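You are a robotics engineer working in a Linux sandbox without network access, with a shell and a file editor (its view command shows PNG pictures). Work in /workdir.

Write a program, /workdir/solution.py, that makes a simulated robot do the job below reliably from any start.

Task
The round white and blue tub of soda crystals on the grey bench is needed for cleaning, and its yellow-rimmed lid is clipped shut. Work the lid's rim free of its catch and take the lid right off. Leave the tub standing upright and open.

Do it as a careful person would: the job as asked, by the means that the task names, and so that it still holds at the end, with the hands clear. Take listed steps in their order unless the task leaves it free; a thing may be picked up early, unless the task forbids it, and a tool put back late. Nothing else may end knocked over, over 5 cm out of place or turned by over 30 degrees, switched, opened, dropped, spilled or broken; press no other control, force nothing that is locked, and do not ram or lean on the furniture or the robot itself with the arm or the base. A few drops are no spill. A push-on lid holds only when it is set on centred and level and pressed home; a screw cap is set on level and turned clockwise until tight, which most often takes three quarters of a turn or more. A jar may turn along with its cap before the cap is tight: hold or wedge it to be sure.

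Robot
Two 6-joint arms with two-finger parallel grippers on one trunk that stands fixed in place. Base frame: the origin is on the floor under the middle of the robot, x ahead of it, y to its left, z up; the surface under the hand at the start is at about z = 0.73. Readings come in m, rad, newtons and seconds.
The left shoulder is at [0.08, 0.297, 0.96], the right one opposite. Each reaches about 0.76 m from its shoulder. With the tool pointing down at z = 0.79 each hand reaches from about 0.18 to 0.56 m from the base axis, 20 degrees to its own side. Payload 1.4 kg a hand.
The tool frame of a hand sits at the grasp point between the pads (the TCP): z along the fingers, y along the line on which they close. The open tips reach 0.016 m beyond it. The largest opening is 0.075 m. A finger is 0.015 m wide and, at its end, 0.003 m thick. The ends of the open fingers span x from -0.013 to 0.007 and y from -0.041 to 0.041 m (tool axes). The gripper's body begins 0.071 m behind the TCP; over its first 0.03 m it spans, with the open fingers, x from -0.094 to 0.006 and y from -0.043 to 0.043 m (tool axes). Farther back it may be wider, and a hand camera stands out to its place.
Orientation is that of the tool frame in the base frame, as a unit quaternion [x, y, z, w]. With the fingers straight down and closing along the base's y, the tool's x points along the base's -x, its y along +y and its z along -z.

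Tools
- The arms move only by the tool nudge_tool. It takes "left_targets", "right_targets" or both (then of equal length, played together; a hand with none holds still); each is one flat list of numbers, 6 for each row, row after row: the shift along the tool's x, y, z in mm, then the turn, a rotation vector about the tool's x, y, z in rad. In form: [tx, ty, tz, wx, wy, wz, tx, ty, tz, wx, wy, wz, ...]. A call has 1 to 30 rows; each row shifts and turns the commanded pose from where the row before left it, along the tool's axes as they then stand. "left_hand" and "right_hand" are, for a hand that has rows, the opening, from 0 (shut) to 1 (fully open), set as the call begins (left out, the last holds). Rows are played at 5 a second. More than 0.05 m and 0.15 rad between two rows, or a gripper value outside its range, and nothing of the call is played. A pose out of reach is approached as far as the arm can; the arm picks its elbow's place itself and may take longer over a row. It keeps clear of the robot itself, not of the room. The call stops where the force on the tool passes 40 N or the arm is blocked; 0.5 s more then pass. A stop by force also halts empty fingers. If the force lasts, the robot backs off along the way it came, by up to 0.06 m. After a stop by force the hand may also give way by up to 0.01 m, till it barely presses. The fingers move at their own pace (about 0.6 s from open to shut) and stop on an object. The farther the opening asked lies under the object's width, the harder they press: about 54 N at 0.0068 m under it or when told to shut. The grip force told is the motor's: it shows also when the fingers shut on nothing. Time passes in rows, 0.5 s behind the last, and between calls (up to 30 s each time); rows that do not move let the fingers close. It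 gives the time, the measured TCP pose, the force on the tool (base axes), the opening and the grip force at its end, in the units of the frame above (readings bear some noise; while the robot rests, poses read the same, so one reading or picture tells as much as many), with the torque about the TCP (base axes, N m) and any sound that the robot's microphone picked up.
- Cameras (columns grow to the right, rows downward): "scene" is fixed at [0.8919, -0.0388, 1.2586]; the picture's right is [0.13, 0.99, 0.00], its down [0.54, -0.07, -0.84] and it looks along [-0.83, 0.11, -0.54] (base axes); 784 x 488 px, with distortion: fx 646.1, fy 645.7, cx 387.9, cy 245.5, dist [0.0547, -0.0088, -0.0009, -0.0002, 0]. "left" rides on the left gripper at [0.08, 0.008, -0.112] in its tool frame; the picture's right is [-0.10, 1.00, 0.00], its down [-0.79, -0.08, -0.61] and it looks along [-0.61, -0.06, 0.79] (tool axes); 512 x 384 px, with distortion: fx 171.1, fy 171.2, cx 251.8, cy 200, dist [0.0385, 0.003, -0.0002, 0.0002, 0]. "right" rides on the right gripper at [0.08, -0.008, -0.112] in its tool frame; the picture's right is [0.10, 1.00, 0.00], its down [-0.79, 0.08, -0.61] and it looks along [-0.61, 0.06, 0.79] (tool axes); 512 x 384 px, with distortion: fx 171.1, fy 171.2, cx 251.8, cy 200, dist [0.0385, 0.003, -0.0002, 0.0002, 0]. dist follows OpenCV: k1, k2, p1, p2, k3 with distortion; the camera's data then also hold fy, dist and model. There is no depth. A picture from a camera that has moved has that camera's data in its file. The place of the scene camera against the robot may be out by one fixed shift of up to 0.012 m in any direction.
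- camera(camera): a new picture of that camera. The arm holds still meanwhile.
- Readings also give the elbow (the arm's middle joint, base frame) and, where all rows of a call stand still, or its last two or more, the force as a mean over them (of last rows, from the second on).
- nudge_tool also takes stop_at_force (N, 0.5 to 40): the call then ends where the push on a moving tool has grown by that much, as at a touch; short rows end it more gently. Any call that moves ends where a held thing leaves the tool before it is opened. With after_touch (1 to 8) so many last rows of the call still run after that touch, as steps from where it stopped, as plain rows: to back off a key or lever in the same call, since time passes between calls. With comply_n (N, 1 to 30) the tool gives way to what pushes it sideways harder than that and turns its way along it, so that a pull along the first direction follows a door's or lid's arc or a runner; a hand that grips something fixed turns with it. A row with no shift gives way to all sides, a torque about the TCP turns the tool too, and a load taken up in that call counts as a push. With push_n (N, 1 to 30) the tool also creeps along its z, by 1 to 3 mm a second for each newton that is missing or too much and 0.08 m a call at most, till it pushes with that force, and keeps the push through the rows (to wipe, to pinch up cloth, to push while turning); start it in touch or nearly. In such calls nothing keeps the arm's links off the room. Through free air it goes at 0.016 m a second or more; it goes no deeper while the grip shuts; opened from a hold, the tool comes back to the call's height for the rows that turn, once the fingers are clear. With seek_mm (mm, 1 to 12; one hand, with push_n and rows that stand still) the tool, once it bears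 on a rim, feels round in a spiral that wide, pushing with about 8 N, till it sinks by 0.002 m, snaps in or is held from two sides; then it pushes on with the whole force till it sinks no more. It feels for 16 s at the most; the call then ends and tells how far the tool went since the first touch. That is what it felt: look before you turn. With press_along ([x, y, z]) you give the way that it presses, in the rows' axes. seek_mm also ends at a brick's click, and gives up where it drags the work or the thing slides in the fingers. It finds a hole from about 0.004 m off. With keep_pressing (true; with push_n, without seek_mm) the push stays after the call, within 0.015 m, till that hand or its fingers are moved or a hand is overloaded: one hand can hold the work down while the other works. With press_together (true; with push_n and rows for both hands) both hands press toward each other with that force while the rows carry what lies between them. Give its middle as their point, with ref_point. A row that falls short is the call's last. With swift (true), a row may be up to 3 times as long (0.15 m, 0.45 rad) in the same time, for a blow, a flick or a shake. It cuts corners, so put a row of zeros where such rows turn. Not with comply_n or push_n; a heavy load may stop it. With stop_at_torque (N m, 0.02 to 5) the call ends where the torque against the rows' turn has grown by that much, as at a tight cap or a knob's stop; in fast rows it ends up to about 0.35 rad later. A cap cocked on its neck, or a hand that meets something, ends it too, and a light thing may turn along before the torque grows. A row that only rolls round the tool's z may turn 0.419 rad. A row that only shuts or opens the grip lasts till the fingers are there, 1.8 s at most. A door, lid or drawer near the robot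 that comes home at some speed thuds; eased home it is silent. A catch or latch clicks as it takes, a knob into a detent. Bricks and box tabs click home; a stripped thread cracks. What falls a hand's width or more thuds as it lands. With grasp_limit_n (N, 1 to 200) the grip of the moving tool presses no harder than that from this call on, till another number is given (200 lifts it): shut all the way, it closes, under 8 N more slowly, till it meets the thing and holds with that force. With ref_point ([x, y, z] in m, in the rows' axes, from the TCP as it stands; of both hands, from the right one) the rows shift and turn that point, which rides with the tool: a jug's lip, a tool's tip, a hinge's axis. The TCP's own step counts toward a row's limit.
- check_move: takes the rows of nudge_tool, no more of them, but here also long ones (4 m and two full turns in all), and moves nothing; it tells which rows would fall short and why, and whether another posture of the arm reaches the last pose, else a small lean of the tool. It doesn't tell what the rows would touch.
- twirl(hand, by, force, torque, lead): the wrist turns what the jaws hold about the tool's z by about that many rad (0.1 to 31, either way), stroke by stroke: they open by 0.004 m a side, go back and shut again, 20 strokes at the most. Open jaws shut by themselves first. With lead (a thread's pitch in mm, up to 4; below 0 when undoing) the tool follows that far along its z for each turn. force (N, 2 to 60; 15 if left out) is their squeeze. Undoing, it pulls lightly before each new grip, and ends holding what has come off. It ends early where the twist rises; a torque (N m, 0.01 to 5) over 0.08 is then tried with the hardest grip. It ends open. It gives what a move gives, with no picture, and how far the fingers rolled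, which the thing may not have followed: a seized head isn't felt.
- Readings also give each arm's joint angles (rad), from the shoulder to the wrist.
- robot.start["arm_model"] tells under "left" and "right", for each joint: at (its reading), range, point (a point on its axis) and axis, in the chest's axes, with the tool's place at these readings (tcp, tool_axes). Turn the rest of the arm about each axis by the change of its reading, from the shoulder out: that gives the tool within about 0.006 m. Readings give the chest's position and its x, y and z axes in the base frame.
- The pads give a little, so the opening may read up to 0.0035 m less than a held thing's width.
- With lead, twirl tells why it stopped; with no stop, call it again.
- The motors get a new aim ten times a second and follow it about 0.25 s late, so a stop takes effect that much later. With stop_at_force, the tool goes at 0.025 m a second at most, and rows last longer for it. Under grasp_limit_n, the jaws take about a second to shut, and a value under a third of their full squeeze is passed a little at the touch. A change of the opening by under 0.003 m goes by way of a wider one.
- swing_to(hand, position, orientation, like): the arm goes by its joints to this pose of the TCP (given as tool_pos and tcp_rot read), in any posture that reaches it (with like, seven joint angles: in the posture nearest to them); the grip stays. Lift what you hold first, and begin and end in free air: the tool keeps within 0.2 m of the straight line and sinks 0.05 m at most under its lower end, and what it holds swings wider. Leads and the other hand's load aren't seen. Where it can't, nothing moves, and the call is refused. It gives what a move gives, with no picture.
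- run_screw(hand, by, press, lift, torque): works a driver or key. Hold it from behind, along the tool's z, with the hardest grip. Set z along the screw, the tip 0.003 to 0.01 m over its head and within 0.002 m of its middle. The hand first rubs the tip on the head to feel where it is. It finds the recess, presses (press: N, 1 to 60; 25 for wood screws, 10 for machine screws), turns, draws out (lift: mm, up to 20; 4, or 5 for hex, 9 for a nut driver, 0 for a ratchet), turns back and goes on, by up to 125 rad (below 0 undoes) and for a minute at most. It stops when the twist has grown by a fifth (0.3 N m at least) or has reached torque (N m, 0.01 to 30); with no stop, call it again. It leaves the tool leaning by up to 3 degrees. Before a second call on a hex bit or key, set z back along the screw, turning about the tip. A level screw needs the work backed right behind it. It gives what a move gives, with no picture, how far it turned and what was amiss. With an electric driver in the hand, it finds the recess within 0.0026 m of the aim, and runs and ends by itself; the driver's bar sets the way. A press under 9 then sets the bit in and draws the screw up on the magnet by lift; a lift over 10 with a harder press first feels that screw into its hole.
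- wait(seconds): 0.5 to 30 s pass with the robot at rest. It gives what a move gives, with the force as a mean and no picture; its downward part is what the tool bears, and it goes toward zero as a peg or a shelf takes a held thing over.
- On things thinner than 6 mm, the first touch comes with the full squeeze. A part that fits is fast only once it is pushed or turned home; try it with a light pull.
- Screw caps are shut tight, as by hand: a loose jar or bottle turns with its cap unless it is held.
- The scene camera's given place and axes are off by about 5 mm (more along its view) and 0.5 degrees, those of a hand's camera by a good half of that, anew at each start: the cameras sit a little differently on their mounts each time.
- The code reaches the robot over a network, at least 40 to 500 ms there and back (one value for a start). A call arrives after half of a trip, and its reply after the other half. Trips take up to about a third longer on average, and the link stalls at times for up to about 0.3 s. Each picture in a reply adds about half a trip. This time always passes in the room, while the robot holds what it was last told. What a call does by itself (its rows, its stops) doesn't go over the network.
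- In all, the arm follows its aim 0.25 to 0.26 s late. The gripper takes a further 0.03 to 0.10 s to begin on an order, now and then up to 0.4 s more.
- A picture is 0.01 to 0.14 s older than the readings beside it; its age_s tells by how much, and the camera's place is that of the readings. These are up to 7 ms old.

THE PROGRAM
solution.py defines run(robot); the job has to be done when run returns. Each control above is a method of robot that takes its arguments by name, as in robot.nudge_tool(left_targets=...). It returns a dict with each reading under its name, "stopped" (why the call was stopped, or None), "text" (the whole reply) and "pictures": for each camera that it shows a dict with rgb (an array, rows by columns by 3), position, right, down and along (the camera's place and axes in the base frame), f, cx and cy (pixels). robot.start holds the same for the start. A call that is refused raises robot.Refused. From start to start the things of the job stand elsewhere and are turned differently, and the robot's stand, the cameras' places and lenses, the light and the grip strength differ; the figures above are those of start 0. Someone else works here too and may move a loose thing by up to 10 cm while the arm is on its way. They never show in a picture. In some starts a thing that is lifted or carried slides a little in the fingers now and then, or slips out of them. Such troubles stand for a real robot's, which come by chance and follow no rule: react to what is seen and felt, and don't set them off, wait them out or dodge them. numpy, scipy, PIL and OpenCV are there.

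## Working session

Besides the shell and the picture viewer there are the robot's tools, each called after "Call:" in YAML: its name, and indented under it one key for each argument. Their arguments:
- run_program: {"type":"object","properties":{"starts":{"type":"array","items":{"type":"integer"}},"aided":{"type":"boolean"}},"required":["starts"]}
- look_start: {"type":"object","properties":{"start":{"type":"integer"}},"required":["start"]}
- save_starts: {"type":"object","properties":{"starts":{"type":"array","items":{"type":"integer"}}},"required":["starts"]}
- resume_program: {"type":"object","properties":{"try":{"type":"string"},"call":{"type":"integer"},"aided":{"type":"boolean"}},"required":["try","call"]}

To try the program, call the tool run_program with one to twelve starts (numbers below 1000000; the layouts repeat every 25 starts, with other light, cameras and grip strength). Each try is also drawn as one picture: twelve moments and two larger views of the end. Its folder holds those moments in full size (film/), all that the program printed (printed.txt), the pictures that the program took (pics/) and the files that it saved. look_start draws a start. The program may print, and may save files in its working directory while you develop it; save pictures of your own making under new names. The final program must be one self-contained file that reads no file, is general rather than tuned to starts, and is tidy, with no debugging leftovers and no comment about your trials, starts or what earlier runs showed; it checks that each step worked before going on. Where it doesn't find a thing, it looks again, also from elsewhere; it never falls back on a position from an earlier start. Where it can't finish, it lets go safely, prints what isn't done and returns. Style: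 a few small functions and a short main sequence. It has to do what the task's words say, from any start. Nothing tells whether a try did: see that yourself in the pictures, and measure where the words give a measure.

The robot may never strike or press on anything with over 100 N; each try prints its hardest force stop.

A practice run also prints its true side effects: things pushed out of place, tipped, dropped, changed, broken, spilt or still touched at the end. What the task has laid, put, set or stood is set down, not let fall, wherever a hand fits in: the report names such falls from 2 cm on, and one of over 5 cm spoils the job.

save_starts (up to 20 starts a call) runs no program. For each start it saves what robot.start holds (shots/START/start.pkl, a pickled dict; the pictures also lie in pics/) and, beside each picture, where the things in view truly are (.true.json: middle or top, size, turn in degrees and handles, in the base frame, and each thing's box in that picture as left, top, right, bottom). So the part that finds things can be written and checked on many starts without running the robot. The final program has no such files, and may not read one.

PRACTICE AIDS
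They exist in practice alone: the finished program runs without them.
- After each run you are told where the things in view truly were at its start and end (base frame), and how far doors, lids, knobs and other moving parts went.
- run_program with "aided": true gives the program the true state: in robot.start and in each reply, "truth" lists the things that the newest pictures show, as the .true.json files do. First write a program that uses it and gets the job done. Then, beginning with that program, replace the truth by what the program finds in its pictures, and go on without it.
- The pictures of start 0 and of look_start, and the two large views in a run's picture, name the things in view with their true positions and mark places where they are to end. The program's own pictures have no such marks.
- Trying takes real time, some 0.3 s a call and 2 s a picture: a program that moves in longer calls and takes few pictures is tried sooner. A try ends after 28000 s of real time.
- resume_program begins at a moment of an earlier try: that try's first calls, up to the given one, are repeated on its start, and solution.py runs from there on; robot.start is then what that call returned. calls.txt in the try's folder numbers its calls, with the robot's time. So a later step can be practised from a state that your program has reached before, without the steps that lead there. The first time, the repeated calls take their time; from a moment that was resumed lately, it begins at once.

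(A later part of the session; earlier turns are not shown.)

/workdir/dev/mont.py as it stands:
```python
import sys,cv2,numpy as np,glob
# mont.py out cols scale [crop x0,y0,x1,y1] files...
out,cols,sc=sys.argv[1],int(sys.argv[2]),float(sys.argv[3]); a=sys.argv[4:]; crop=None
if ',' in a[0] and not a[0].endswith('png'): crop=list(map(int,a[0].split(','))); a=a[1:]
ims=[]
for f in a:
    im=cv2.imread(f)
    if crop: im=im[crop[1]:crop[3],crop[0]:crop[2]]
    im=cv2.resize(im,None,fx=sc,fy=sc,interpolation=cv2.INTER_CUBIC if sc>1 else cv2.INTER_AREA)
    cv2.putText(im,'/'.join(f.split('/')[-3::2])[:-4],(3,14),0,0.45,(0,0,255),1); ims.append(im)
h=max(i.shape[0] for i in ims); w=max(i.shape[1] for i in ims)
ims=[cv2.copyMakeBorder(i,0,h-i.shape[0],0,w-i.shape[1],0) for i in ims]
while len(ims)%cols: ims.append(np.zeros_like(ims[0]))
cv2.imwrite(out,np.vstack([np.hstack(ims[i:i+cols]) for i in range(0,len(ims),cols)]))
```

View /tmp/m.png

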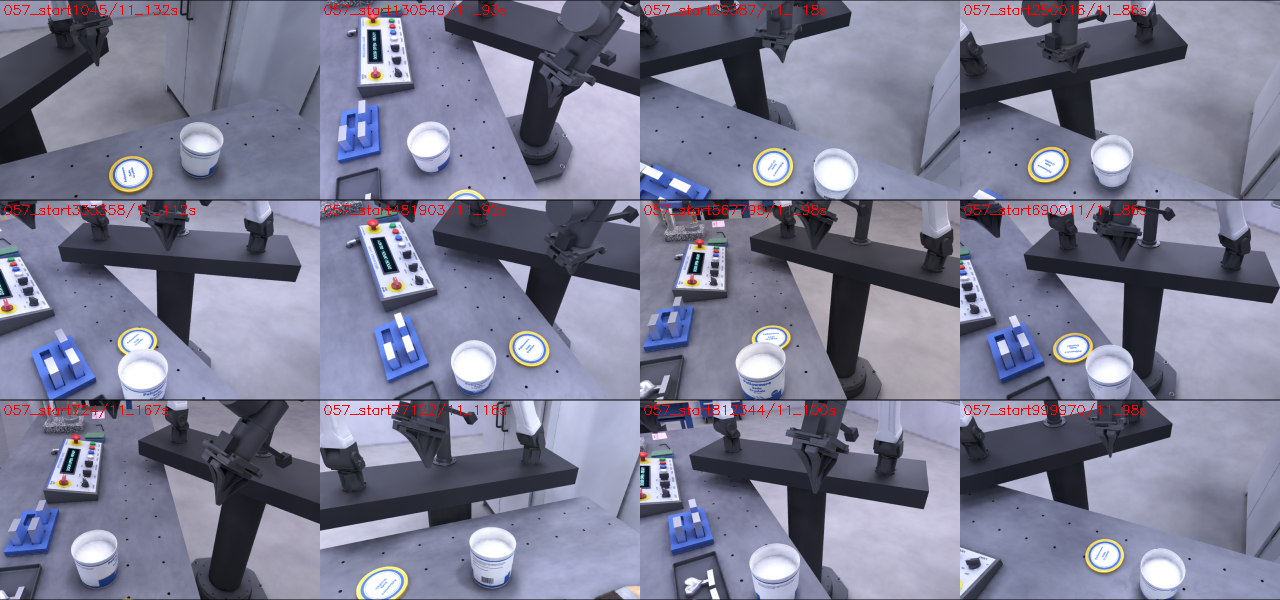

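```bash
cd /workdir && cat solution.py | sed -n 330,737p
```

```text
            points = (np.vstack([points[::max(1, len(points) // 150)], points[outermost]]) - 0.5) / 2
            yield cv2.undistortPoints(points, lens, np.array(pic["dist"], float))[:, 0]


def rough_places(pic, edge, height):
    """Where a lid with this edge may be: judged by its size and, seen from above, by its height."""
    rays = np.column_stack([edge, np.ones(len(edge))]) @ camera_axes(pic)
    rays /= np.linalg.norm(rays, axis=1, keepdims=True)
    a, b = rays[list(np.unravel_index(np.argmin(rays @ rays.T), (len(rays),) * 2))]
    middle = unit(a + b)
    distances = [2 * LID_R / np.linalg.norm(a - b)]
    if middle[2] < -0.3:
        distances.append((height - pic["position"][2]) / middle[2])
    return [pic["position"] + middle * distance for distance in distances]


def best_lid(found):
    return max((lid for lid in found if lid.score > 0.35), key=lambda lid: lid.score, default=None)


def find_lid(pic, height=BENCH_Z + LID_ABOVE_BENCH):
    """The lid at about this height in the picture, or None."""
    mask = yellow_mask(pic)
    found = [fit_lid(pic, mask, edge, Lid(centre, UP, 0), (0.05, 0.05, 0.03, 0.08))
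             for edge in yellow_patches(pic, mask)
             for centre in rough_places(pic, edge, height) if abs(centre[2] - height) < 0.08]
    return best_lid(lid for lid in found if abs(lid.centre[2] - height) < 0.05)


def find_lid_again(pic, known):
    """The lid close to where it was known to be, or None."""
    mask, found = yellow_mask(pic), []
    for edge in yellow_patches(pic, mask):
        rough = rough_places(pic, edge, known.centre[2])[0]
        if np.linalg.norm(rough - known.centre) < 0.08:
            nod = 0.1 * unit(rough - pic["position"])
            guesses = [Lid(known.centre + rise * UP, known.up, 0) for rise in (0, 0.012, -0.012)]
            guesses += [Lid(rough, unit(known.up + lean), 0) for lean in (0, nod, -nod)]
            found += [fit_lid(pic, mask, edge, guess, (0.02, 0.02, 0.02, 0.08)) for guess in guesses]
    return best_lid(lid for lid in found if np.linalg.norm(lid.centre - known.centre) < 0.06)


# ---------------------------------------------------------------- seeing the bench

def bench_map(pic, tub):
    """The bench around the tub as from straight above (log colours), and each cell's place as x + iy."""
    steps = np.arange(-0.4, 0.4, CELL)
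    places = tub + steps[:, None] + 1j * steps
    where = pixels(pic, np.column_stack([places.real.ravel(), places.imag.ravel(), np.full(places.size, BENCH_Z)]))
    where = where.astype(np.float32).reshape(*places.shape, 2)
    view = cv2.remap(np.log(pic["rgb"].astype(np.float32) + 20), where, None, cv2.INTER_LINEAR)
    return cv2.GaussianBlur(view, (0, 0), 0.8), places


def distance_from(mask):
    return cv2.distanceTransform((~mask).astype(np.uint8), cv2.DIST_L2, 5) * CELL


def read_bench(view):
    """Each cell's distance from the nearest thing or edge, and the cells of small dark dots."""
    plain = cv2.morphologyEx(view, cv2.MORPH_CLOSE, np.ones((9, 9), np.uint8))
    change = cv2.morphologyEx(cv2.GaussianBlur(plain, (0, 0), 1.5), cv2.MORPH_GRADIENT, np.ones((5, 5), np.uint8))
    shade = plain.mean(2)
    room = distance_from((change.max(2) > 0.11) | (shade < np.median(shade[shade > 1]) - 0.6))
    _, _, stats, middles = cv2.connectedComponentsWithStats(((plain - view).mean(2) > 0.2).astype(np.uint8))
    column, row = middles[stats[:, 2:4].max(1) < 8].round().astype(int).T
    alone = room[row, column] > 0.008
    return room, (row[alone], column[alone])


def depth_on_bench(places, dots, tub):
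    """How far places lie within the rectangle round the tub and the dots that form the bench's grid of holes."""
    gaps = (dots[:, None] - dots) / HOLE_PITCH
    axis = np.exp(0.25j * np.angle((gaps[np.abs(np.abs(gaps) - 1) < 0.08] ** 4).sum()))
    holes = dots[(np.abs((gaps / axis) ** 4 - 1) < 0.35).any(1)]
    known, places = np.r_[holes, tub] / axis, places / axis
    return np.min([places.real - known.real.min(), known.real.max() - places.real,
                   places.imag - known.imag.min(), known.imag.max() - places.imag], 0)


def clear_spots(pic, lid):
    """Points of the bench near the tub with room for the lid, the best first."""
    tub = complex(*lid.centre[:2])
    view, places = bench_map(pic, tub)
    room, dots = read_bench(view)
    depth, away = depth_on_bench(places, places[dots], tub), np.abs(places - tub)
    merit = np.minimum(room, 0.09) + 0.5 * np.minimum(depth, 0.04) - 0.15 * np.abs(away - 0.17)
    fit = (room > LID_R + 0.005) & (depth > -0.005) & (np.indices(room.shape) % 8 == 0).all(0)
    return [np.array([spot.real, spot.imag, BENCH_Z]) for spot in places[fit][np.argsort(-merit[fit])]]


# ---------------------------------------------------------------- planning

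def heading_of(stance):
    return stance.inward - stance.flip * stance.slant


def way_in(stance):
    return level((stance.inward + heading_of(stance)) / 2)


def wall_pose(lid, stance, depth):
    """The hand with the corner of its tips depth beyond the tub's wall."""
    lean = tilt_to(lid.up)
    R = lean @ hand_axes(heading_of(stance), stance.pitch, stance.flip) @ turn([0, 0, stance.flip * stance.cant])
    corner = depth * way_in(stance) - WALL_R * level(stance.inward) - stance.below * UP
    return Pose(lid.centre + lean @ corner - R @ TIP_CORNER, R)


def standoff_pose(lid, stance):
    """The hand short of the lid and above it, with all of it in view."""
    R = wall_pose(lid, stance, 0).R
    return Pose(lid.centre - 0.115 * level(heading_of(stance)) - 0.03 * R[:, 0] + 0.065 * UP, R)


def lay_pose(arm, spot, height, pitch=LAY_PITCH):
    """The hand, pitched down, with its tips height above where it would hold a lid lying at spot."""
    heading = arm.bearing(spot)
    R = hand_axes(heading, pitch, -arm.sign)
    return Pose(spot - (LID_R - HOLD) * level(heading) + height * UP - R @ FINGERTIP, R)


def easiest(arm, lid, stances):
    """How easily the arm takes the best of the stances, and that stance; earlier ones are preferred."""
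    rated = [(arm.ease(wall_pose(lid, stance, 0.02), wall_pose(lid, stance, -0.03), standoff_pose(lid, stance))
              * 0.99 ** rank, stance) for rank, stance in enumerate(stances)]
    return max(rated) if max(rated)[0] else (0, None)


def pry_stances(arm, helper, lid):
    """Stances on opposite sides of the tub, for the prying hand and the bracing one (None if out of reach)."""
    pairs = []
    for rank, inward in enumerate(-arm.sign * np.radians([85, 95, 75, 105, 65, 55, 45])):
        ease, stance = easiest(arm, lid, (
            Stance(inward, 0.0115, slant, pitch, np.arcsin((LEAD + np.sin(pitch)) / np.sin(slant)), -arm.sign)
            for pitch, slant in product(np.radians([0, 3, 6]), np.radians([25, 35]))))
        brace_ease, brace = easiest(helper, lid, (
            Stance(inward + np.pi + arm.sign * SETBACK, 0.02, slant, pitch, 0, arm.sign)
            for pitch, slant in product(np.radians([30, 22, 14]), np.radians([33, 48, 63, 78]))))
        pairs.append((ease * (0.1 + brace_ease) * 0.995 ** rank, -rank, stance, brace))
    return max(pairs)[2:]


def pinch_stance(arm, lid, across):
    """A stance for pinching the rim: on the arm's own side or, if asked and possible, a quarter turn from there."""
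    def easiest_of(*angles):
        return easiest(arm, lid, (
            Stance(arm.bearing(lid.centre) - arm.sign * away, -0.001, -0.19, pitch, 0, -arm.sign)
            for pitch, away in product(np.radians([0, 4, 8, 12, 16]), np.radians(angles))))[1]

    stance = across and easiest_of(-45, -35, -55, -25)
    if stance and arm.may_move(wall_pose(lid, stance, -0.03)):
        return stance
    return easiest_of(20, 30, 10, 40, 0, 50, 60)


def clears_tub(arm, spot, lid, margin):
    """Whether the lid at spot, and the hand that lays it there, keep off the tub."""
    ahead, aside, _ = (lid.centre - spot) @ turn(UP * arm.bearing(spot))
    return np.hypot(ahead, aside) > 0.125 + margin and (ahead > 0.045 + margin or abs(aside) > 0.145 + margin)


def can_lay(arm, spot):
    lowest = [lay_pose(arm, spot, FAR_EDGE_DOWN), lay_pose(arm, spot - 0.05 * level(arm.bearing(spot)), 0, LEAVE_PITCH)]
    return arm.ease(lay_pose(arm, spot, LID_ABOVE_BENCH + LIFT), *lowest) == 1 and all(map(arm.may_move, lowest))


# ---------------------------------------------------------------- looking

def rise(arm):
    if arm.goal.p[2] < BENCH_Z + 0.17:
        arm.shift(UP * (BENCH_Z + 0.19 - arm.goal.p[2]))


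def hover(arm, heading, reach, opening=None):
    """Hold the hand high over the bench at this heading and reach; far out, it tilts so that the elbow stays bent."""
    rise(arm)
    heading, excess = min(heading, -arm.outermost(0)), max(0, reach - 0.4)
    place = np.r_[(arm.points[0] + (reach - 0.6 * excess) * level(heading))[:2], BENCH_Z + 0.275]
    arm.move(Pose(place, hand_axes(heading, 1.4 - 1.8 * excess, 0)), opening=opening)


def park(arm):
    hover(arm, 0.4 * arm.sign, 0.27)


def overlook(arm, point, short=0.14):
    """Take a picture from above, with the hand that much short of point."""
    hover(arm, arm.bearing(point), max(0.25, np.linalg.norm((point - arm.points[0])[:2]) - short), 0.0)
    return arm.picture()


def locate(arms):
    """Where the lid is on the tub: from the scene camera, else from a hand above the bench."""
    for arm in arms:
        park(arm)
    lid = find_lid(arm.robot.camera(camera="scene")["pictures"]["scene"])
    for (x, y), arm in product(((0.6, 0.05), (0.48, -0.05), (0.65, 0.25)), arms):
        if lid is None:
            lid = find_lid(overlook(arm, np.array([x, y * arm.sign, BENCH_Z])))
            park(arm)
    if lid is None:
        raise GiveUp("no lid is seen on the tub")
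    return Lid(np.r_[lid.centre[:2], BENCH_Z + LID_ABOVE_BENCH], UP, lid.score)


def choose_spot(arm, lid):
    """A clear patch of the bench on which the hand can lay the lid."""
    for aside, short in ((0, 0.24), (0.12, 0.12), (-0.12, 0.2), (0.2, 0.3)):
        pic = overlook(arm, lid.centre + arm.sign * aside * level(np.pi / 2), short)
        for spot in clear_spots(pic, lid):
            if clears_tub(arm, spot, lid, 0.02) and can_lay(arm, spot):
                return spot
    raise GiveUp("there is no room to lay the lid, which lies loose on the tub")


def lid_lies_on_bench(arm, spot):
    found = (find_lid(overlook(arm, spot, short), spot[2] + LID_H) for short in (0.1, 0.2))
    return any(lid and lid.score > 0.5 for lid in found)


def shows_open_mouth(pic, centre):
    """Whether a white disc of the tub's width, with no yellow across it, shows near centre."""
    centres = centre + np.mgrid[-12:13, -12:13, :1].T.reshape(-1, 1, 3) * 0.005

    def sample(image, radius):
        where = pixels(pic, (centres + circle(0, UP, radius)).reshape(-1, 3)).astype(np.float32)
        return cv2.remap(image, where.reshape(len(centres), -1, 2), None, cv2.INTER_LINEAR, None, cv2.BORDER_REPLICATE)

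    white, yellow = pic["rgb"].min(2).astype(np.float32) + 10, yellow_mask(pic)[::2, ::2]
    contrast = np.median(np.minimum(sample(white, 0.02), sample(white, 0.046)) / sample(white, 0.066), 1)
    covered = np.mean([sample(yellow, radius) for radius in (0.02, 0.035, 0.051)], (0, 2))
    lid = find_lid(pic)
    return contrast.max() > 1.3 and covered[contrast.argmax()] < 0.02 and not (lid and lid.score > 0.5)


def tub_stands_open(arm, lid):
    return any(shows_open_mouth(overlook(arm, lid.centre, short), lid.centre) for short in (0.08, 0.14))


# ---------------------------------------------------------------- working the lid

def lid_is_loose(arm):
    """The catch pops as it lets go, and snaps if it takes again."""
    return arm.sounds[-1:] == ["pop"]


def holds_lid(arm):
    """Whether the fingers are as far apart as the rim is high: caught by its thin skirt, the lid would dangle."""
    return 0.0068 < arm.width < 0.016


def close_in(arm, lid, stance, opening):
    """Bring the tips near the wall by the hand's camera; the lid as that shows it, or None if it is gone or moves."""
    arm.move(standoff_pose(lid, stance), opening=opening)
    seen = find_lid(arm.picture())
    if seen is None or np.linalg.norm((seen.centre - lid.centre)[:2]) > 0.05:
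        return None
    for depth, step in ((-0.03, 0.02), (-0.008, 0.006)):
        for _ in range(3):
            arm.move(wall_pose(seen, stance, depth), step)
            before, seen = seen, find_lid_again(arm.picture(), seen)
            moved = np.linalg.norm(seen.centre - before.centre) if seen else np.inf
            if moved > 0.006 - depth:
                return None
            if moved < -depth / 2:
                break
    return seen


def back_off(arm, stance):
    arm.shift(-0.035 * way_in(stance), 0.01)
    rise(arm)


def squeeze(stances, force):
    """Ease the hands' push toward the tub's middle up or down to this force."""
    follow({arm: between(arm.aim, arm.pressing(force * level(stance.inward))) for arm, stance in stances.items()})


def set_on_wall(stances, seen):
    """Put the tips to the wall, unless the tub has moved since the hands last saw it."""
    now = {arm: find_lid_again(arm.picture(), lid) for arm, lid in seen.items()}
    if not all(now[arm] and np.linalg.norm(now[arm].centre - seen[arm].centre) < 0.012 for arm in seen):
        return False
    for arm, stance in stances.items():
        arm.move(wall_pose(now[arm], stance, -0.001), 0.004)
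    return True


def spread_tips(arm):
    """Open the tips till the catch pops, and a little more: lifted far, the rim would come down on the brim."""
    for opening in (0.1, 0.14, 0.18, 0.22, 0.26, 0.32):
        arm.grip(opening)
        if lid_is_loose(arm):
            return arm.grip(opening + 0.06)


def pry(arm, stances, lid, force):
    """With the tub pressed between the hands, open the arm's tips between wall and rim; the lid as last seen."""
    seen = {}
    for hand, stance in stances.items():
        if all(seen.values()):
            seen[hand] = close_in(hand, lid, stance, 0.0)
    if all(seen.values()) and set_on_wall(stances, seen):
        squeeze(stances, force)
        spread_tips(arm)
        squeeze(stances, 0)
    for hand in reversed(seen):
        back_off(hand, stances[hand])
    return seen.get(arm)


def unclip(arms):
    """Pry at the rim until the catch lets go; the arm that reaches the lid, and where the lid is."""
    for force in (8, 8, 10, 10, 13, 13):
        lid = locate(arms)
        for arm, helper in (arms, arms[::-1]):
            stance, brace = pry_stances(arm, helper, lid)
            if stance:
                break
        else:
            raise GiveUp("the tub is out of reach")
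        if not lid_is_loose(arm):
            seen = pry(arm, {helper: brace, arm: stance}, lid, force) if brace else pry(arm, {arm: stance}, lid, 3)
            lid = seen._replace(up=UP) if seen else lid
            park(helper)
        if lid_is_loose(arm):
            return arm, lid
    raise GiveUp("the lid is still clipped on")


def deepen_hold(arm, stance):
    """Draw the pinched lid part of the way off, rest it on the tub's brim and take hold further in."""
    way, clear = level(heading_of(stance)), 0.018 + 2 * LID_R * np.sin(stance.pitch)
    for by in (clear * UP, -0.025 * way, (0.004 - clear) * UP):
        arm.shift(by, 0.005)
    arm.grip(0.45)
    arm.shift(0.02 * way - 0.003 * UP, 0.005)
    arm.grip(0.0)


def take_lid(arm, lid, spot, across):
    """Pinch the loose lid by its rim and lift it clear of the tub; where it was, or None if it is not held."""
    stance = pinch_stance(arm, lid, across)
    if stance is None:
        raise GiveUp("the loose lid is out of reach")
    seen = close_in(arm, lid, stance, 0.45)
    if seen and clears_tub(arm, spot, seen, 0):
        arm.move(wall_pose(seen, stance, 0.006), 0.004)
        arm.grip(0.0)
        if holds_lid(arm) and lid_is_loose(arm):
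            deepen_hold(arm, stance)
        if holds_lid(arm) and lid_is_loose(arm):
            arm.shift(LIFT * UP, 0.008)
            if holds_lid(arm):
                return seen
        arm.grip(0.45)
    back_off(arm, stance)
    return None


def lay_lid(arm, spot):
    """Lower the lid's far edge onto the bench, then let the near edge down on the lower finger."""
    for height, pitch, step in ((LID_ABOVE_BENCH + LIFT, 0, 0.02), (FAR_EDGE_DOWN + 0.03, LAY_PITCH, 0.02),
                                (FAR_EDGE_DOWN + 0.002, LAY_PITCH, 0.005)):
        arm.move(lay_pose(arm, spot, height, pitch), step)
        if arm.width < SHUT:
            print("The lid slipped out of the fingers.")
            return
    arm.grip(0.4)
    arm.move(lay_pose(arm, spot, 0.0135, LEAVE_PITCH), 0.005, stop_at_force=15)
    arm.shift(-0.045 * level(arm.bearing(spot)), 0.006)


def let_go(arm):
    """Lower what the fingers hold, release it if it meets a support, and lift the hand clear."""
    if holds_lid(arm):
        arm.shift((BENCH_Z - 0.02 - arm.goal.p[2]) * UP, 0.005, stop_at_force=15)
        if arm.pose.p[2] > BENCH_Z:
            arm.grip(0.45)
    rise(arm)


def open_tub(arms):
    """Take the lid off the tub; whether it is then seen lying flat on the bench."""
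    for across in (False, True) * 2:  # a lid that lies askew has no overhang to pinch on one side
        arm, lid = unclip(arms)
        spot = choose_spot(arm, lid)
        taken = take_lid(arm, lid, spot, across)
        if taken:
            spot[2] = taken.centre[2] - LID_ABOVE_BENCH
            lay_lid(arm, spot)
        if tub_stands_open(arm, taken or lid):
            return lid_lies_on_bench(arm, spot)
    raise GiveUp("the tub is not seen standing open")


def run(robot):
    sounds = []
    arms = [Arm(robot, side, sounds) for side in ("left", "right")]
    try:
        laid = open_tub(arms)
        print("The tub stands open;", "its lid lies on the bench." if laid else "its lid is not seen lying flat.")
    except (GiveUp, robot.Refused) as trouble:
        print("Not done:", trouble)
        for arm in arms:
            let_go(arm)
```

```bash
cd /workdir && python3 dev/mont.py /tmp/a.png 3 0.9 runs/057_start130549/pics/{022_left,039_left,043_left,046_left,048_left,072_left}.png; python3 dev/mont.py /tmp/b.png 3 0.9 runs/057_start1045/pics/{010_right,013_left,015_left,017_left,020_left,022_left}.png; ls runs/057_start130549/film; sed -n 1,329p solution.py
```

```text
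00_0s.png
01_4s.png
02_17s.png
03_23s.png
04_35s.png
05_41s.png
06_55s.png
07_60s.png
08_73s.png
09_80s.png
10_91s.png
11_93s.png
"""Unclip the lid of the soda tub, lift it off and lay it on the bench.

One hand backs the tub. From the other side, shut fingertips go against the wall just under the
rim and are spread: the lower one holds the wall down while the upper one lifts the rim out of
its catch. The loose lid is then pinched by its rim, drawn aside for a deeper hold, lifted off and
laid on a clear patch of the bench.
"""
import re
from collections import namedtuple
from itertools import product

import cv2
import numpy as np
from scipy.optimize import least_squares
from scipy.spatial.transform import Rotation

UP = np.array([0.0, 0.0, 1.0])
BENCH_Z = 0.73
LID_ABOVE_BENCH = 0.106
LID_R, LID_H, LABEL_R, WALL_R = 0.0578, 0.010, 0.0475, 0.054
FINGERTIP = np.array([-0.003, 0.0, 0.016])  # tool frame: middle of the shut tips' edge
TIP_CORNER = np.array([0.007, 0.0, 0.016])  # tool frame: that edge's corner on the camera's side
SHUT = 0.001  # fingers that read less than this hold nothing
LEAD = 0.11  # how far the lower prying tip advances on the upper one, per unit of opening
SETBACK = np.radians(8)  # the brace starts this far beyond opposite, as pressing tips slide toward the robot
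HOLD, LIFT = 0.022, 0.08  # how deep the carried lid lies in the fingers, and how far it is lifted
LAY_PITCH, LEAVE_PITCH = np.radians([20, 35])
FAR_EDGE_DOWN = (2 * LID_R - HOLD) * np.sin(LAY_PITCH)  # how far the tilted lid reaches under the tips
CELL, HOLE_PITCH = 0.002, 0.1

Pose = namedtuple("Pose", "p R")
Lid = namedtuple("Lid", "centre up score")
# Tips at the wall: heading of the tub's middle from them, their depth under the lid's middle,
# the hand's angles (off that heading, down, about itself) and the side that its camera is on.
Stance = namedtuple("Stance", "inward below slant pitch cant flip")


class GiveUp(Exception):
    """The job cannot be finished."""


# ---------------------------------------------------------------- geometry

def unit(v):
    return v / np.linalg.norm(v)


def turn(vector):
    return cv2.Rodrigues(np.asarray(vector, float))[0]


def tilt_to(up):
    return turn(np.cross(UP, up))


def turn_between(start, end):
    """Rotation vector, in the axes of start, that leads to end."""
    return Rotation.from_matrix(start.T @ end).as_rotvec()


def between(start, end):
    """Ten even steps from one pose to another."""
    return [Pose(start.p + share * (end.p - start.p), start.R @ turn(share * turn_between(start.R, end.R)))
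            for share in np.linspace(0.1, 1, 10)]


def level(heading):
    return np.array([np.cos(heading), np.sin(heading), 0.0])


def hand_axes(heading, pitch, flip):
    """Fingers pitched down along heading; camera to their left (flip 1), right (-1) or under them (0)."""
    z = level(heading) * np.cos(pitch) - UP * np.sin(pitch)
    y = level(heading + np.pi / 2)
    return np.column_stack([np.cross(y, z), y, z]) @ turn([0, 0, flip * np.pi / 2])


def circle(centre, up, radius):
    angle = np.linspace(0, 2 * np.pi, 48, endpoint=False)[:, None]
    x = unit(np.cross(up, [0.3, 1.0, 0.0]))
    return centre + radius * (np.cos(angle) * x + np.sin(angle) * np.cross(up, x))


# ---------------------------------------------------------------- arm

class Arm:
    """One arm: its model, its last readings (pose) and the pose it was last told to take (aim)."""

    JOINTS = [0, 1, 3, 4, 5, 6]
    DRAG = np.array([0.004, 0.014, 0.006, 0.005, 0.006, 0.003])  # rad that friction holds each joint back
    STIFFNESS = np.array([80, 80, 80, 10, 10, 10])  # N m per rad

    def __init__(self, robot, side, sounds):
        model, chest = robot.start["arm_model"][side], np.array(robot.start["chest position"])
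        self.robot, self.side, self.sign = robot, side, 1 if side == "left" else -1
        self.rest, self.axes = np.array(model["at"])[self.JOINTS], np.array(model["axis"])[self.JOINTS]
        self.points = np.array(model["point"])[self.JOINTS] + chest
        self.low, self.high = (np.array(model["range"])[self.JOINTS] + [0.03, -0.03]).T
        self.low[2] = 0.45  # the elbow stays bent
        self.tool = Pose(model["tcp"] + chest, Rotation.from_matrix(np.transpose(model["tool_axes"])).as_matrix())
        self.sounds, self.camera_error = sounds, None
        self.read(robot.start)
        self.goal = self.aim = self.pose

    def read(self, reply):
        self.pose = Pose(np.array(reply[self.side + "_tool_pos"]),
                         Rotation.from_quat(reply[self.side + "_tcp_rot"]).as_matrix())
        self.joints = np.array(reply[self.side + "_joint angles"])[self.JOINTS]
        self.width = reply[self.side + "_grip_width"]
        self.listen(reply)

    def listen(self, reply):
        self.sounds += re.findall("pop|snap", str(reply.get("heard")))

    def bearing(self, point):
        return np.arctan2(*(point - self.points[0])[1::-1])

    def forward(self, joints):
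        """Tool pose and Jacobian at these joint angles."""
        R, shift, points, axes = np.eye(3), np.zeros(3), [], []
        for angle, axis, point in zip(joints - self.rest, self.axes, self.points):
            points.append(R @ point + shift)
            axes.append(R @ axis)
            R = R @ turn(unit(axis) * angle)
            shift = points[-1] - R @ point
        p = R @ self.tool.p + shift
        return Pose(p, R @ self.tool.R), np.hstack([np.cross(axes, p - np.array(points)), axes]).T

    def solve(self, goal, joints=None):
        """Joint angles for goal and whether they reach it; at a joint's end the orientation gives way."""
        if joints is None:
            joints = np.array([-self.sign * self.bearing(goal.p), 0.8, 1.2, -0.5, 1.57, 0.0])
        weight = np.repeat([1.0, 0.08], 3)
        for _ in range(40):
            pose, jacobian = self.forward(joints)
            error = weight * np.r_[goal.p - pose.p, pose.R @ turn_between(pose.R, goal.R)]
            jacobian, free = jacobian * weight[:, None], np.ones(6)
            for _ in range(2):
                J = jacobian * free
                step = np.linalg.solve(J.T @ J + 2e-5 * np.eye(6), J.T @ error)
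                free *= ~(((joints <= self.low) & (step < 0)) | ((joints >= self.high) & (step > 0)))
            joints = np.clip(joints + step / max(1, np.abs(step).max() / 0.4), self.low, self.high)
            if np.abs(step).max() < 1e-3:
                break
        return joints, np.linalg.norm(error) < 1e-3

    def ease(self, *poses):
        """0 if a pose is out of reach, 1 if the elbow is well bent in all: near straight, the readings stray far."""
        return min(reached * min(1, joints[2] / 0.85) for joints, reached in map(self.solve, poses))

    def rows(self, poses):
        """The poses as nudge_tool's rows, going on from the aim."""
        return [float(x) for before, pose in zip([self.aim] + poses, poses)
                for x in (*(before.R.T @ (pose.p - before.p) * 1000), *turn_between(before.R, pose.R))]

    def pressing(self, force):
        """The aim that makes the soft arm press with this force where it stands."""
        joints = self.solve(self.goal, self.joints)[0]
        return self.forward(joints + force @ self.forward(joints)[1][:3] / self.STIFFNESS)[0]

    def outermost(self, lean):
        """The shoulder's least inward swing at this lean of the upper arm: a drawer juts out on the left."""
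        return 0.25 - 0.7 * max(0, lean - 0.6) if self.side == "left" else -np.pi

    def path(self, goal, step):
        """The reachable pose nearest to goal, and aims about step apart that lead there by way of the joints."""
        start = self.solve(self.aim, self.joints)[0]
        near = np.linalg.norm(turn_between(self.aim.R, goal.R)) < 0.5
        end = self.solve(goal, start if near else None)[0]
        last, poses = end + self.DRAG * np.clip((end - self.joints) / 0.003, -1, 1), [self.aim]
        beyond = [max(0, self.outermost(joints[1]) - joints[0]) for joints in (start, last)]
        for share in np.linspace(0, 1, 120):
            joints = start + (last - start) * share
            joints[0] = max(joints[0], self.outermost(joints[1]) - np.interp(share, [0, 1], beyond))
            pose = self.forward(joints)[0]
            if share == 1 or np.linalg.norm(pose.p - poses[-1].p) > step \
                    or np.linalg.norm(turn_between(poses[-1].R, pose.R)) > 0.11:
                poses.append(pose)
        return self.forward(end)[0], poses[1:]

    def move(self, goal, step=0.03, opening=None, **stops):
        self.goal, poses = self.path(goal, step)
        follow({self: poses}, opening, **stops)

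    def may_move(self, goal):
        """Whether the arm gets to goal without meeting the robot's own body."""
        poses = self.path(goal, 0.04)[1][::-2][::-1]
        return "fall short" not in self.robot.check_move(**{self.side + "_targets": self.rows(poses)})["text"]

    def shift(self, by, step=0.03, **stops):
        self.move(Pose(self.goal.p + by, self.goal.R), step, **stops)

    def grip(self, opening):
        follow({self: [self.aim] * 3}, opening)

    def picture(self):
        """A picture from the hand; the first that shows the fingers shut corrects the camera's place."""
        reply = self.robot.camera(camera=self.side)
        self.listen(reply)
        pic = dict(reply["pictures"][self.side])
        if self.camera_error is None and self.width < SHUT:
            self.camera_error = camera_error(pic, self.pose)
        if self.camera_error is not None:
            pic["position"] = pic["position"] + self.pose.R @ self.camera_error
        return pic


def follow(paths, opening=None, **stops):
    """Play each arm's poses, all arms in step; where they are cut short, the arms' aims stay there."""
    robot, length = next((arm.robot, len(poses)) for arm, poses in paths.items())
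    hands = {} if opening is None else {arm.side + "_hand": opening for arm in paths}
    for first in range(0, length, 30):
        rows = {arm.side + "_targets": arm.rows(poses[first:first + 30]) for arm, poses in paths.items()}
        reply = robot.nudge_tool(**rows, **hands, **stops)
        for arm, poses in paths.items():
            arm.read(reply)
            arm.aim = poses[:first + 30][-1]
        if reply["stopped"] or any(float(gap) > 0.004 for gap in re.findall(r"short by ([\d.]+) m", reply["text"])):
            for arm in paths:
                arm.goal = arm.aim = arm.pose
            return


# ---------------------------------------------------------------- seeing the lid

def camera_axes(pic):
    return np.array([pic["right"], pic["down"], pic["along"]], float)


def flatten(pic, points):
    """Points as seen by an ideal camera of focal length 1."""
    seen = (points - pic["position"]) @ camera_axes(pic).T
    return seen[:, :2] / np.maximum(seen[:, 2:], 0.01)


def pixels(pic, points):
    flat = flatten(pic, points)
    r2 = (flat ** 2).sum(1, keepdims=True)
    return flat * (1 + pic["dist"][0] * r2 + pic["dist"][1] * r2 ** 2) * [pic["f"], pic["fy"]] + [pic["cx"], pic["cy"]]


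def finger_outline(grow):
    """Points along the outline of the shut fingers (tool frame), grown outward by grow."""
    z = np.linspace(-0.046, 0.014, 40)
    y = np.interp(z, [-0.05, -0.012, 0.0, 0.014], [0.0215, 0.006, 0.0037, 0.0015]) + grow
    y, z = np.r_[y, -y, np.zeros(8)], np.r_[z, z, np.full(8, 0.0155 + 2 * grow)]
    return np.column_stack([np.full(len(z), TIP_CORNER[0]), y, z])


def camera_error(pic, tool):
    """The shift of the hand's camera (tool axes) that puts the shut fingers where it shows them."""
    grey = np.log(cv2.GaussianBlur(pic["rgb"].mean(2).astype(np.float32), (0, 0), 0.7) + 10)
    shifts = np.mgrid[-27:28, -27:28].reshape(2, -1).T * 0.0003 @ camera_axes(pic)[:2]

    def shade(grow):
        points = tool.p + finger_outline(grow) @ tool.R.T - shifts[:, None]
        where = pixels(pic, points.reshape(-1, 3)).astype(np.float32).reshape(len(shifts), -1, 2)
        return cv2.remap(grey, where, None, cv2.INTER_LINEAR)

    return tool.R.T @ shifts[np.sqrt(np.abs(shade(0.0007) - shade(-0.0007))).mean(1).argmax()]


def yellow_mask(pic):
    """Yellow pixels at double size; near clear yellow, a washed-out one counts too."""
    image = cv2.GaussianBlur(cv2.resize(pic["rgb"], None, fx=2, fy=2).astype(np.float32), (0, 0), 1.0)
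    cast = np.median((pic["rgb"] + 10.0) / (pic["rgb"][..., 1:2] + 10.0), (0, 1))
    glare = np.clip((image[..., :2].min(2) - 190) / 50, 0, 1)
    r, g, b = (image / cast ** (1 - glare[..., None])).transpose(2, 0, 1)
    yellow = np.where(g - b > 0.57 * (r - b), (np.minimum(r, 1.15 * g) - b) / (r + 20), 0)
    near = cv2.dilate((yellow > 0.33 - 0.15 * glare).astype(np.uint8), np.ones((31, 31), np.uint8))
    return near & (yellow > 0.2 - 0.16 * glare)


def lid_shapes(pic, centre, up):
    """Points whose hull is the lid's outline, and those whose hull is not yellow (label or tub)."""
    half = up * LID_H / 2
    shapes = [np.vstack([circle(centre - half, up, LID_R), circle(centre + 0.6 * half, up, LID_R),
                         circle(centre + half, up, LID_R - 0.002)])]
    height = (pic["position"] - centre) @ up
    if height > LID_H:
        shapes.append(circle(centre + 0.8 * half, up, LABEL_R))
    elif height < -LID_H:
        shapes.append(np.vstack([circle(centre - half, up, WALL_R), circle(centre - 10 * half, up, WALL_R)]))
    return shapes


def edge_gaps(pic, edge, centre, up):
    """Pixels from each edge point to the nearest outline of a lid placed so."""
    gaps = []
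    for shape in lid_shapes(pic, centre, up):
        hull = cv2.convexHull(flatten(pic, shape).astype(np.float32))[:, 0].astype(float)
        normal = (np.roll(hull, -1, 0) - hull)[:, ::-1] * [1, -1]
        normal /= np.linalg.norm(normal, axis=1, keepdims=True) + 1e-12
        gaps.append((edge @ normal.T - (normal * hull).sum(1)).max(1) * pic["f"])
    return np.where(np.abs(gaps[0]) < np.abs(gaps[-1]), gaps[0], gaps[-1])


def fit_lid(pic, mask, edge, guess, leeway):
    """Fit the lid to the yellow edge; leeway holds how far it may be from guess (x, y, z, lean)."""
    spread = np.array([*leeway, leeway[-1]])

    def place(change):
        return guess.centre + change[:3], unit(guess.up + np.r_[change[3:], 0])

    def cost(change, scale):
        gaps = edge_gaps(pic, edge, *place(change)) / scale
        return np.r_[gaps / np.sqrt(1 + gaps ** 2) * np.sqrt(60 / len(gaps)), change / spread]

    change = np.zeros(5)
    for scale in (12, 4, 1.2, 0.6):
        change = least_squares(cost, change, x_scale=[.01, .01, .01, .1, .1], max_nfev=12, ftol=1e-4, args=(scale,)).x
    expected = np.zeros_like(mask)
    for value, shape in zip((1, 0), lid_shapes(pic, *place(change))):
        corners = np.clip(pixels(pic, shape) * 2 + 0.5, -4000, 4000).round().astype(np.int32)
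        cv2.fillConvexPoly(expected, cv2.convexHull(corners), value)
    on_outline = (np.abs(edge_gaps(pic, edge, *place(change))) < 1.2).mean()
    return Lid(*place(change), on_outline * (expected & mask).sum() / max(expected.sum(), 1))


def yellow_patches(pic, mask):
    """Edge points (flattened) of the largest yellow patches."""
    lens = np.array([[pic["f"], 0, pic["cx"]], [0, pic["fy"], pic["cy"]], [0, 0, 1]])
    _, labels, stats, _ = cv2.connectedComponentsWithStats(cv2.dilate(mask, np.ones((15, 15), np.uint8)))
    for label in np.argsort(-stats[1:, cv2.CC_STAT_AREA])[:5] + 1:
        outlines = cv2.findContours(mask * (labels == label), cv2.RETR_LIST, cv2.CHAIN_APPROX_NONE)[0]
        points = np.vstack([outline for outline in outlines if len(outline) > 0.12 * max(map(len, outlines))])
        points = points[((points > 1) & (points < np.array(mask.shape[::-1]) - 2)).all((1, 2))]
        if len(points) >= 80:
            outermost = (points[:, 0] @ circle(0, UP, 1.0)[:, :2].T).argmax(0)  # these tell its size
```

View /workdir/runs/057_start130549/film.png

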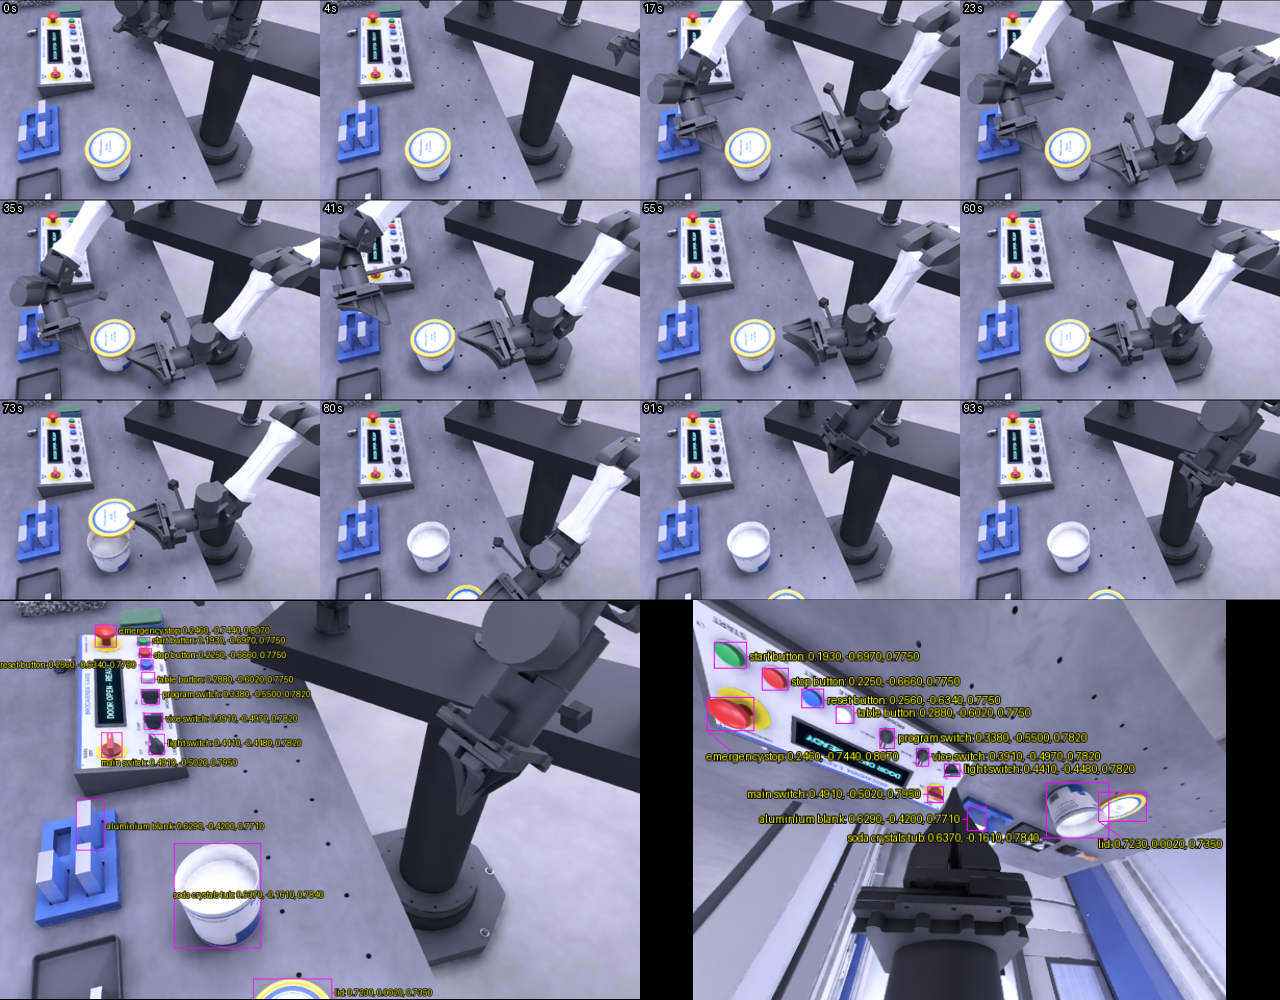

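View /tmp/a.png

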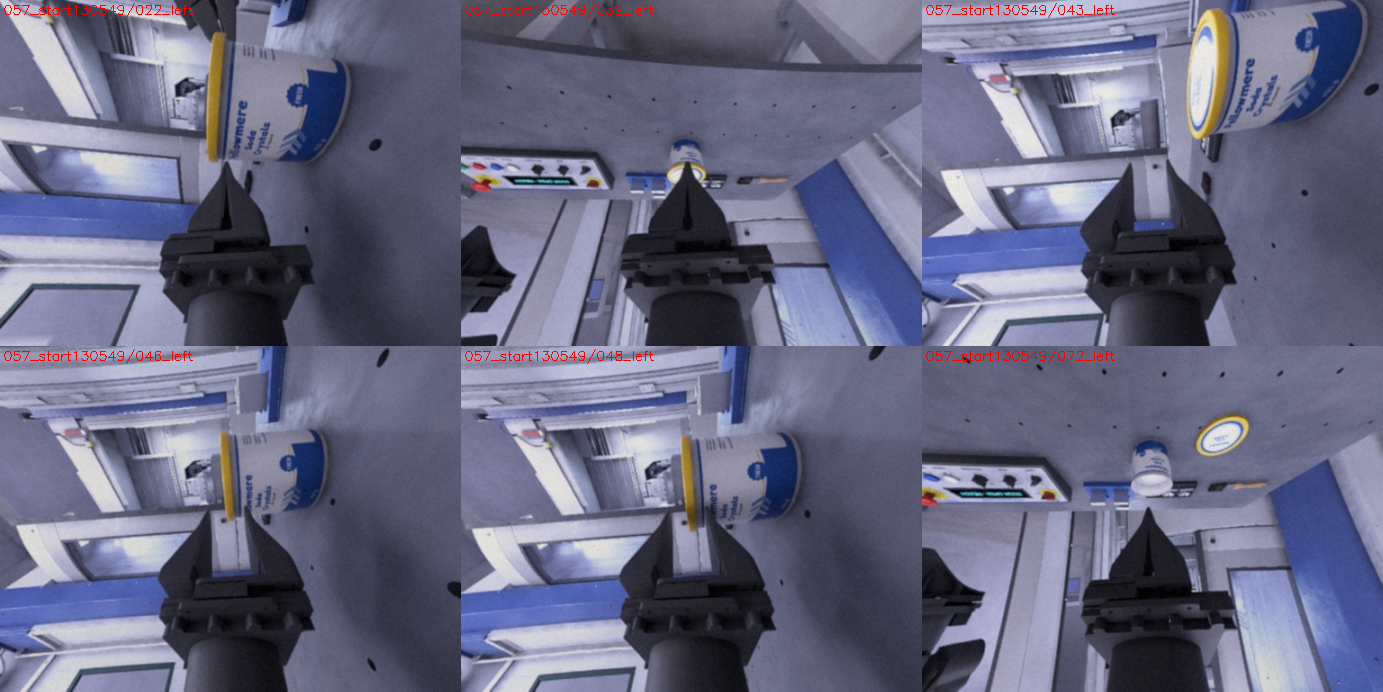

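View /tmp/b.png

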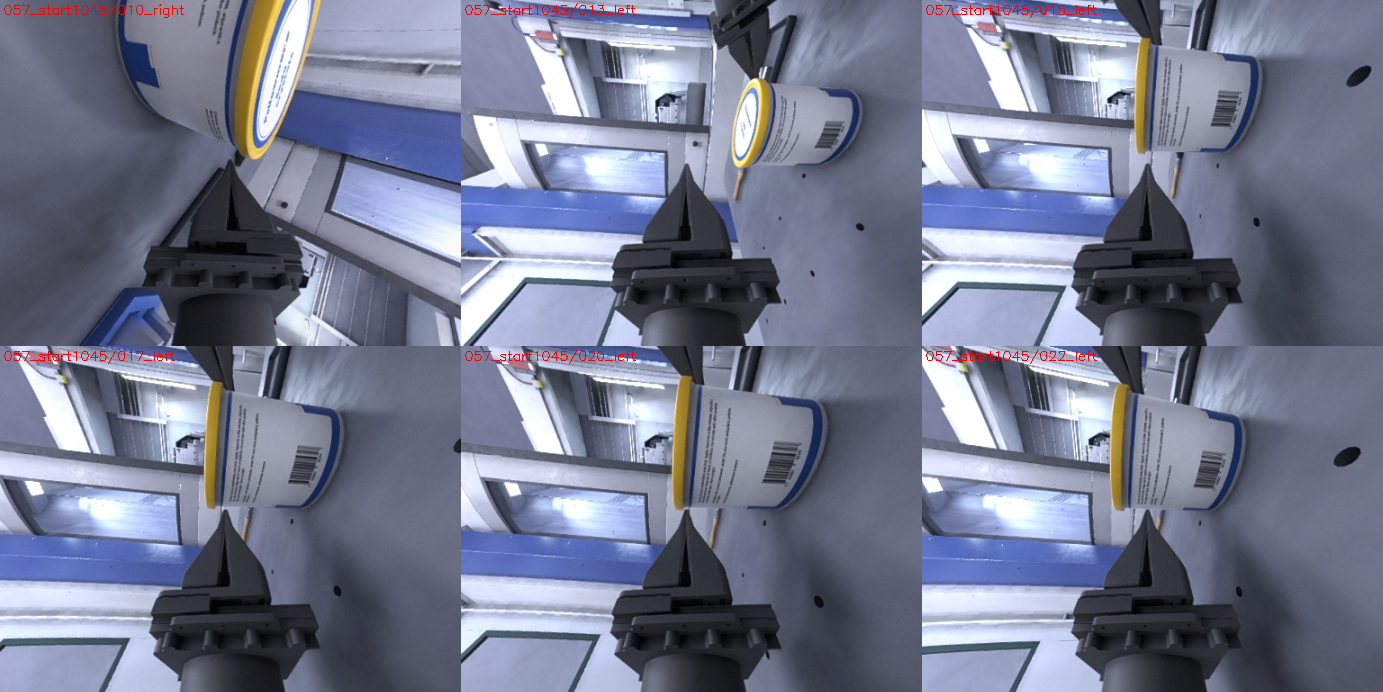

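```bash
cd /workdir && ls runs/057_start130549; cat dev/sum.py | head -40; cat dev/short.sh; cat dev/v4/log.py | head -70; ls dev dev/v4
```

```text
calls.txt
film
film.png
pics
printed.txt
solution.py
import sys,re,glob
for r in sorted(glob.glob(f'/workdir/runs/{sys.argv[1]}_*')):
    print('==',r.split('/')[-1]); out=[]
    for l in open(r+'/log.txt'):
        l=l.strip()
        if l.startswith('geo'):
            v=l.split(); out.append(f'g{v[2]}/b{v[4]}/a{v[-3]}/s{v[-1][1:]}')
        elif re.match(r'\d+ camera',l):
            m=re.search(r'lid \[(.*?)\] y\S+ t(\d+)',l)
            if m and (abs(float(m.group(1).split(',')[2])-.8365)>.001 or m.group(2)!='0'): out.append(f"[{l.split()[0]}:z{m.group(1).split(',')[2].strip()} t{m.group(2)}]")
        elif re.match(r'\d+ t=',l):
            n=re.sub(r'RF \[.*?\]','',l.split(' q [')[1].split(']',1)[1]).strip()
            if n: out.append(f'<{l.split()[0]}:{n[:110]}>')
        elif l.startswith('find_lid'): out.append('F'+('-' if 'None' in l else l[-4:-1]))
        elif l.startswith('close_in'): out.append('|' if 'Lid' in l else 'LOST|')
        elif l.startswith(('take_lid','lid_lies_on','choose_spot','locate','tub_stands')): out.append(re.sub(r'\s+',' ',l.replace(' -> ','=')).split('] [')[0]+';')
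        elif l.startswith('pry_st'): out.append('\n PRY')
        elif l.startswith('pinch_st'): out.append('\n PINCH')
    print(' '.join(out))
#!/bin/bash
grep -v "check every" $1/log.txt | sed -e 's/ F \[[^]]*\]//' -e 's/ q \[[^]]*\]//' -e 's/camera left/cl/' | grep -v "find_lid\|locate\|pry_st\|unclip\|choose" | cut -c1-120


# ---- dev logging
np.set_printoptions(precision=3, suppress=True, linewidth=200)
_log = open('log.txt', 'w'); _n = [0]
def L(*a): print(*a, file=_log, flush=True)
def _fmt(x):
    if isinstance(x, Lid): return f'Lid({(x.centre*1000).round(1)} {x.up[:2]} {x.score:.2f})'
    if isinstance(x, np.ndarray): return str((x*1000).round(1))
    if isinstance(x, Stance): return f'St(in {np.degrees(x.inward):.0f} sl {np.degrees(x.slant):.0f} p {np.degrees(x.pitch):.0f} c {np.degrees(x.cant):.0f} {x.flip})'
    if isinstance(x, (tuple, list)): return '(' + ' '.join(map(_fmt, x[:4])) + ')'
    return 'pic' if isinstance(x, dict) else str(x)
def _wrap(name):
    f = globals().get(name)
    if f is None: return
    def g(*a, **k):
        r = f(*a, **k); L(' ', name, '->', _fmt(r)); return r
    globals()[name] = g
for _x in 'camera_error find_lid pry_stances pinch_stance close_in unclip take_lid lay_lid locate choose_spot lid_lies_on_bench tub_stands_open'.split(): _wrap(_x)
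class _Spy:
    def __init__(s, r): s.r = r; s.start = r.start; s.Refused = r.Refused; s.n = 0
    def __getattr__(s, name):
        def call(**k):
            rep = getattr(s.r, name)(**k); s.n += 1
            side = 'right' if 'right_targets' in k and 'left_targets' not in k else 'left'
            notes = [l for l in rep['text'].split('\n') if l.strip() and not l.startswith(('left_', 'right_', 'chest', 'clock', 'taken', 'stops so far', 'truth')) and 'picture' not in l and 'joints allow' not in l]
            if name == 'check_move': L(s.n, 'check', rep['text'][:60])
            elif name == 'camera':
                t = rep.get('truth') or []; t = (t['things'] if isinstance(t, dict) else t) or []
                L(s.n, 'camera', k['camera'], *[f"{x['name'][-3:]} {x['centre']} y{x['yaw']:.0f} t{x['tilt']}" for x in t if x['name'] in ('lid', 'soda crystals tub')], *notes)
                cv2.imwrite(f'c{s.n:03d}.jpg', rep['pictures'][k['camera']]['rgb'][:, :, ::-1])
            else:
                L(s.n, f"t={rep['clock']:.1f}", side[0], len(k.get(side + '_targets', [])) // 6, 'rows', (np.array(rep[side + '_tool_pos']) * 1000).round(1), 'F', rep[side + '_force'], 'w', rep[side + '_grip_width'], rep[side + '_grasp_force'], 'q', np.round(rep[side + '_joint angles'], 2)[[0, 1, 3, 4, 5, 6]], *(['RF', rep['right_force']] if len([x for x in k if 'targets' in x]) > 1 else []), *notes)
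            return rep
        return call
_run = run
def run(robot): _run(_Spy(robot))

_pic = Arm.picture
def _picture(arm):
    pic = _pic(arm); lid = _last.get(arm.side)
    if lid is not None and np.linalg.norm(arm.pose.p - lid.centre) < 0.11 and abs(arm.pose.p[2] - lid.centre[2]) < 0.04: lid = _again(pic, lid)
    else: lid = None
    if lid is not None:
        d = lid.centre - arm.pose.p - arm.pose.R @ TIP_CORNER
        below = d @ lid.up; d = d - below * lid.up; n = unit(d); R = arm.pose.R; ydown = -R[:, 1] * np.sign(R[2, 1])
        L(f"  geo gap {np.linalg.norm(d)*1000-54:.1f} below {below*1000:.1f} slant {np.degrees(np.arcsin(np.cross(R[:,2], n) @ lid.up)):.0f} lead {ydown @ n:.2f} pitch {np.degrees(np.arcsin(-R[:,2] @ lid.up)):.1f} az {np.degrees(np.arctan2(n[1],n[0])):.0f} score {lid.score:.2f}")
    return pic
Arm.picture = _picture; _last = {}; _again = find_lid_again; _wp = wall_pose
def wall_pose(lid, stance, depth):
    _last['left' if stance.flip < 0 else 'right'] = lid; return _wp(lid, stance, depth)
dev:
afterpop.py
arm.py
att.py
chk.py
drag.py
e1.py
e10.py
e11.py
e12.py
e2.py
e3.py
e4.py
e5.py
e6.py
e7.py
e8.py
e9.py
lib.py
mk.sh
mont.py
ortho.py
prof.py
prysheet.py
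reach.py
reach2.py
short.sh
stiff.py
sum.py
tv.py
tv2.py
tv3.py
tv4.py
v.png
v1.png
v2
v2.png
v3
v4
v4_run041
v4_run047
vis.py

dev/v4:
act.py
log.py
main.py
main_old.py
mk.sh
mkfinal.sh
room.py
spot.py
t1.py
t2.py
t3.py
t7.py
t8.py
t9.py
to.py
to2.py
tp.py
tq.py
ts.py
util.py
x10.py
x2.py
x3.py
x4.py
x5.py
x6.py
x7.py
x8.py
x9.py
```

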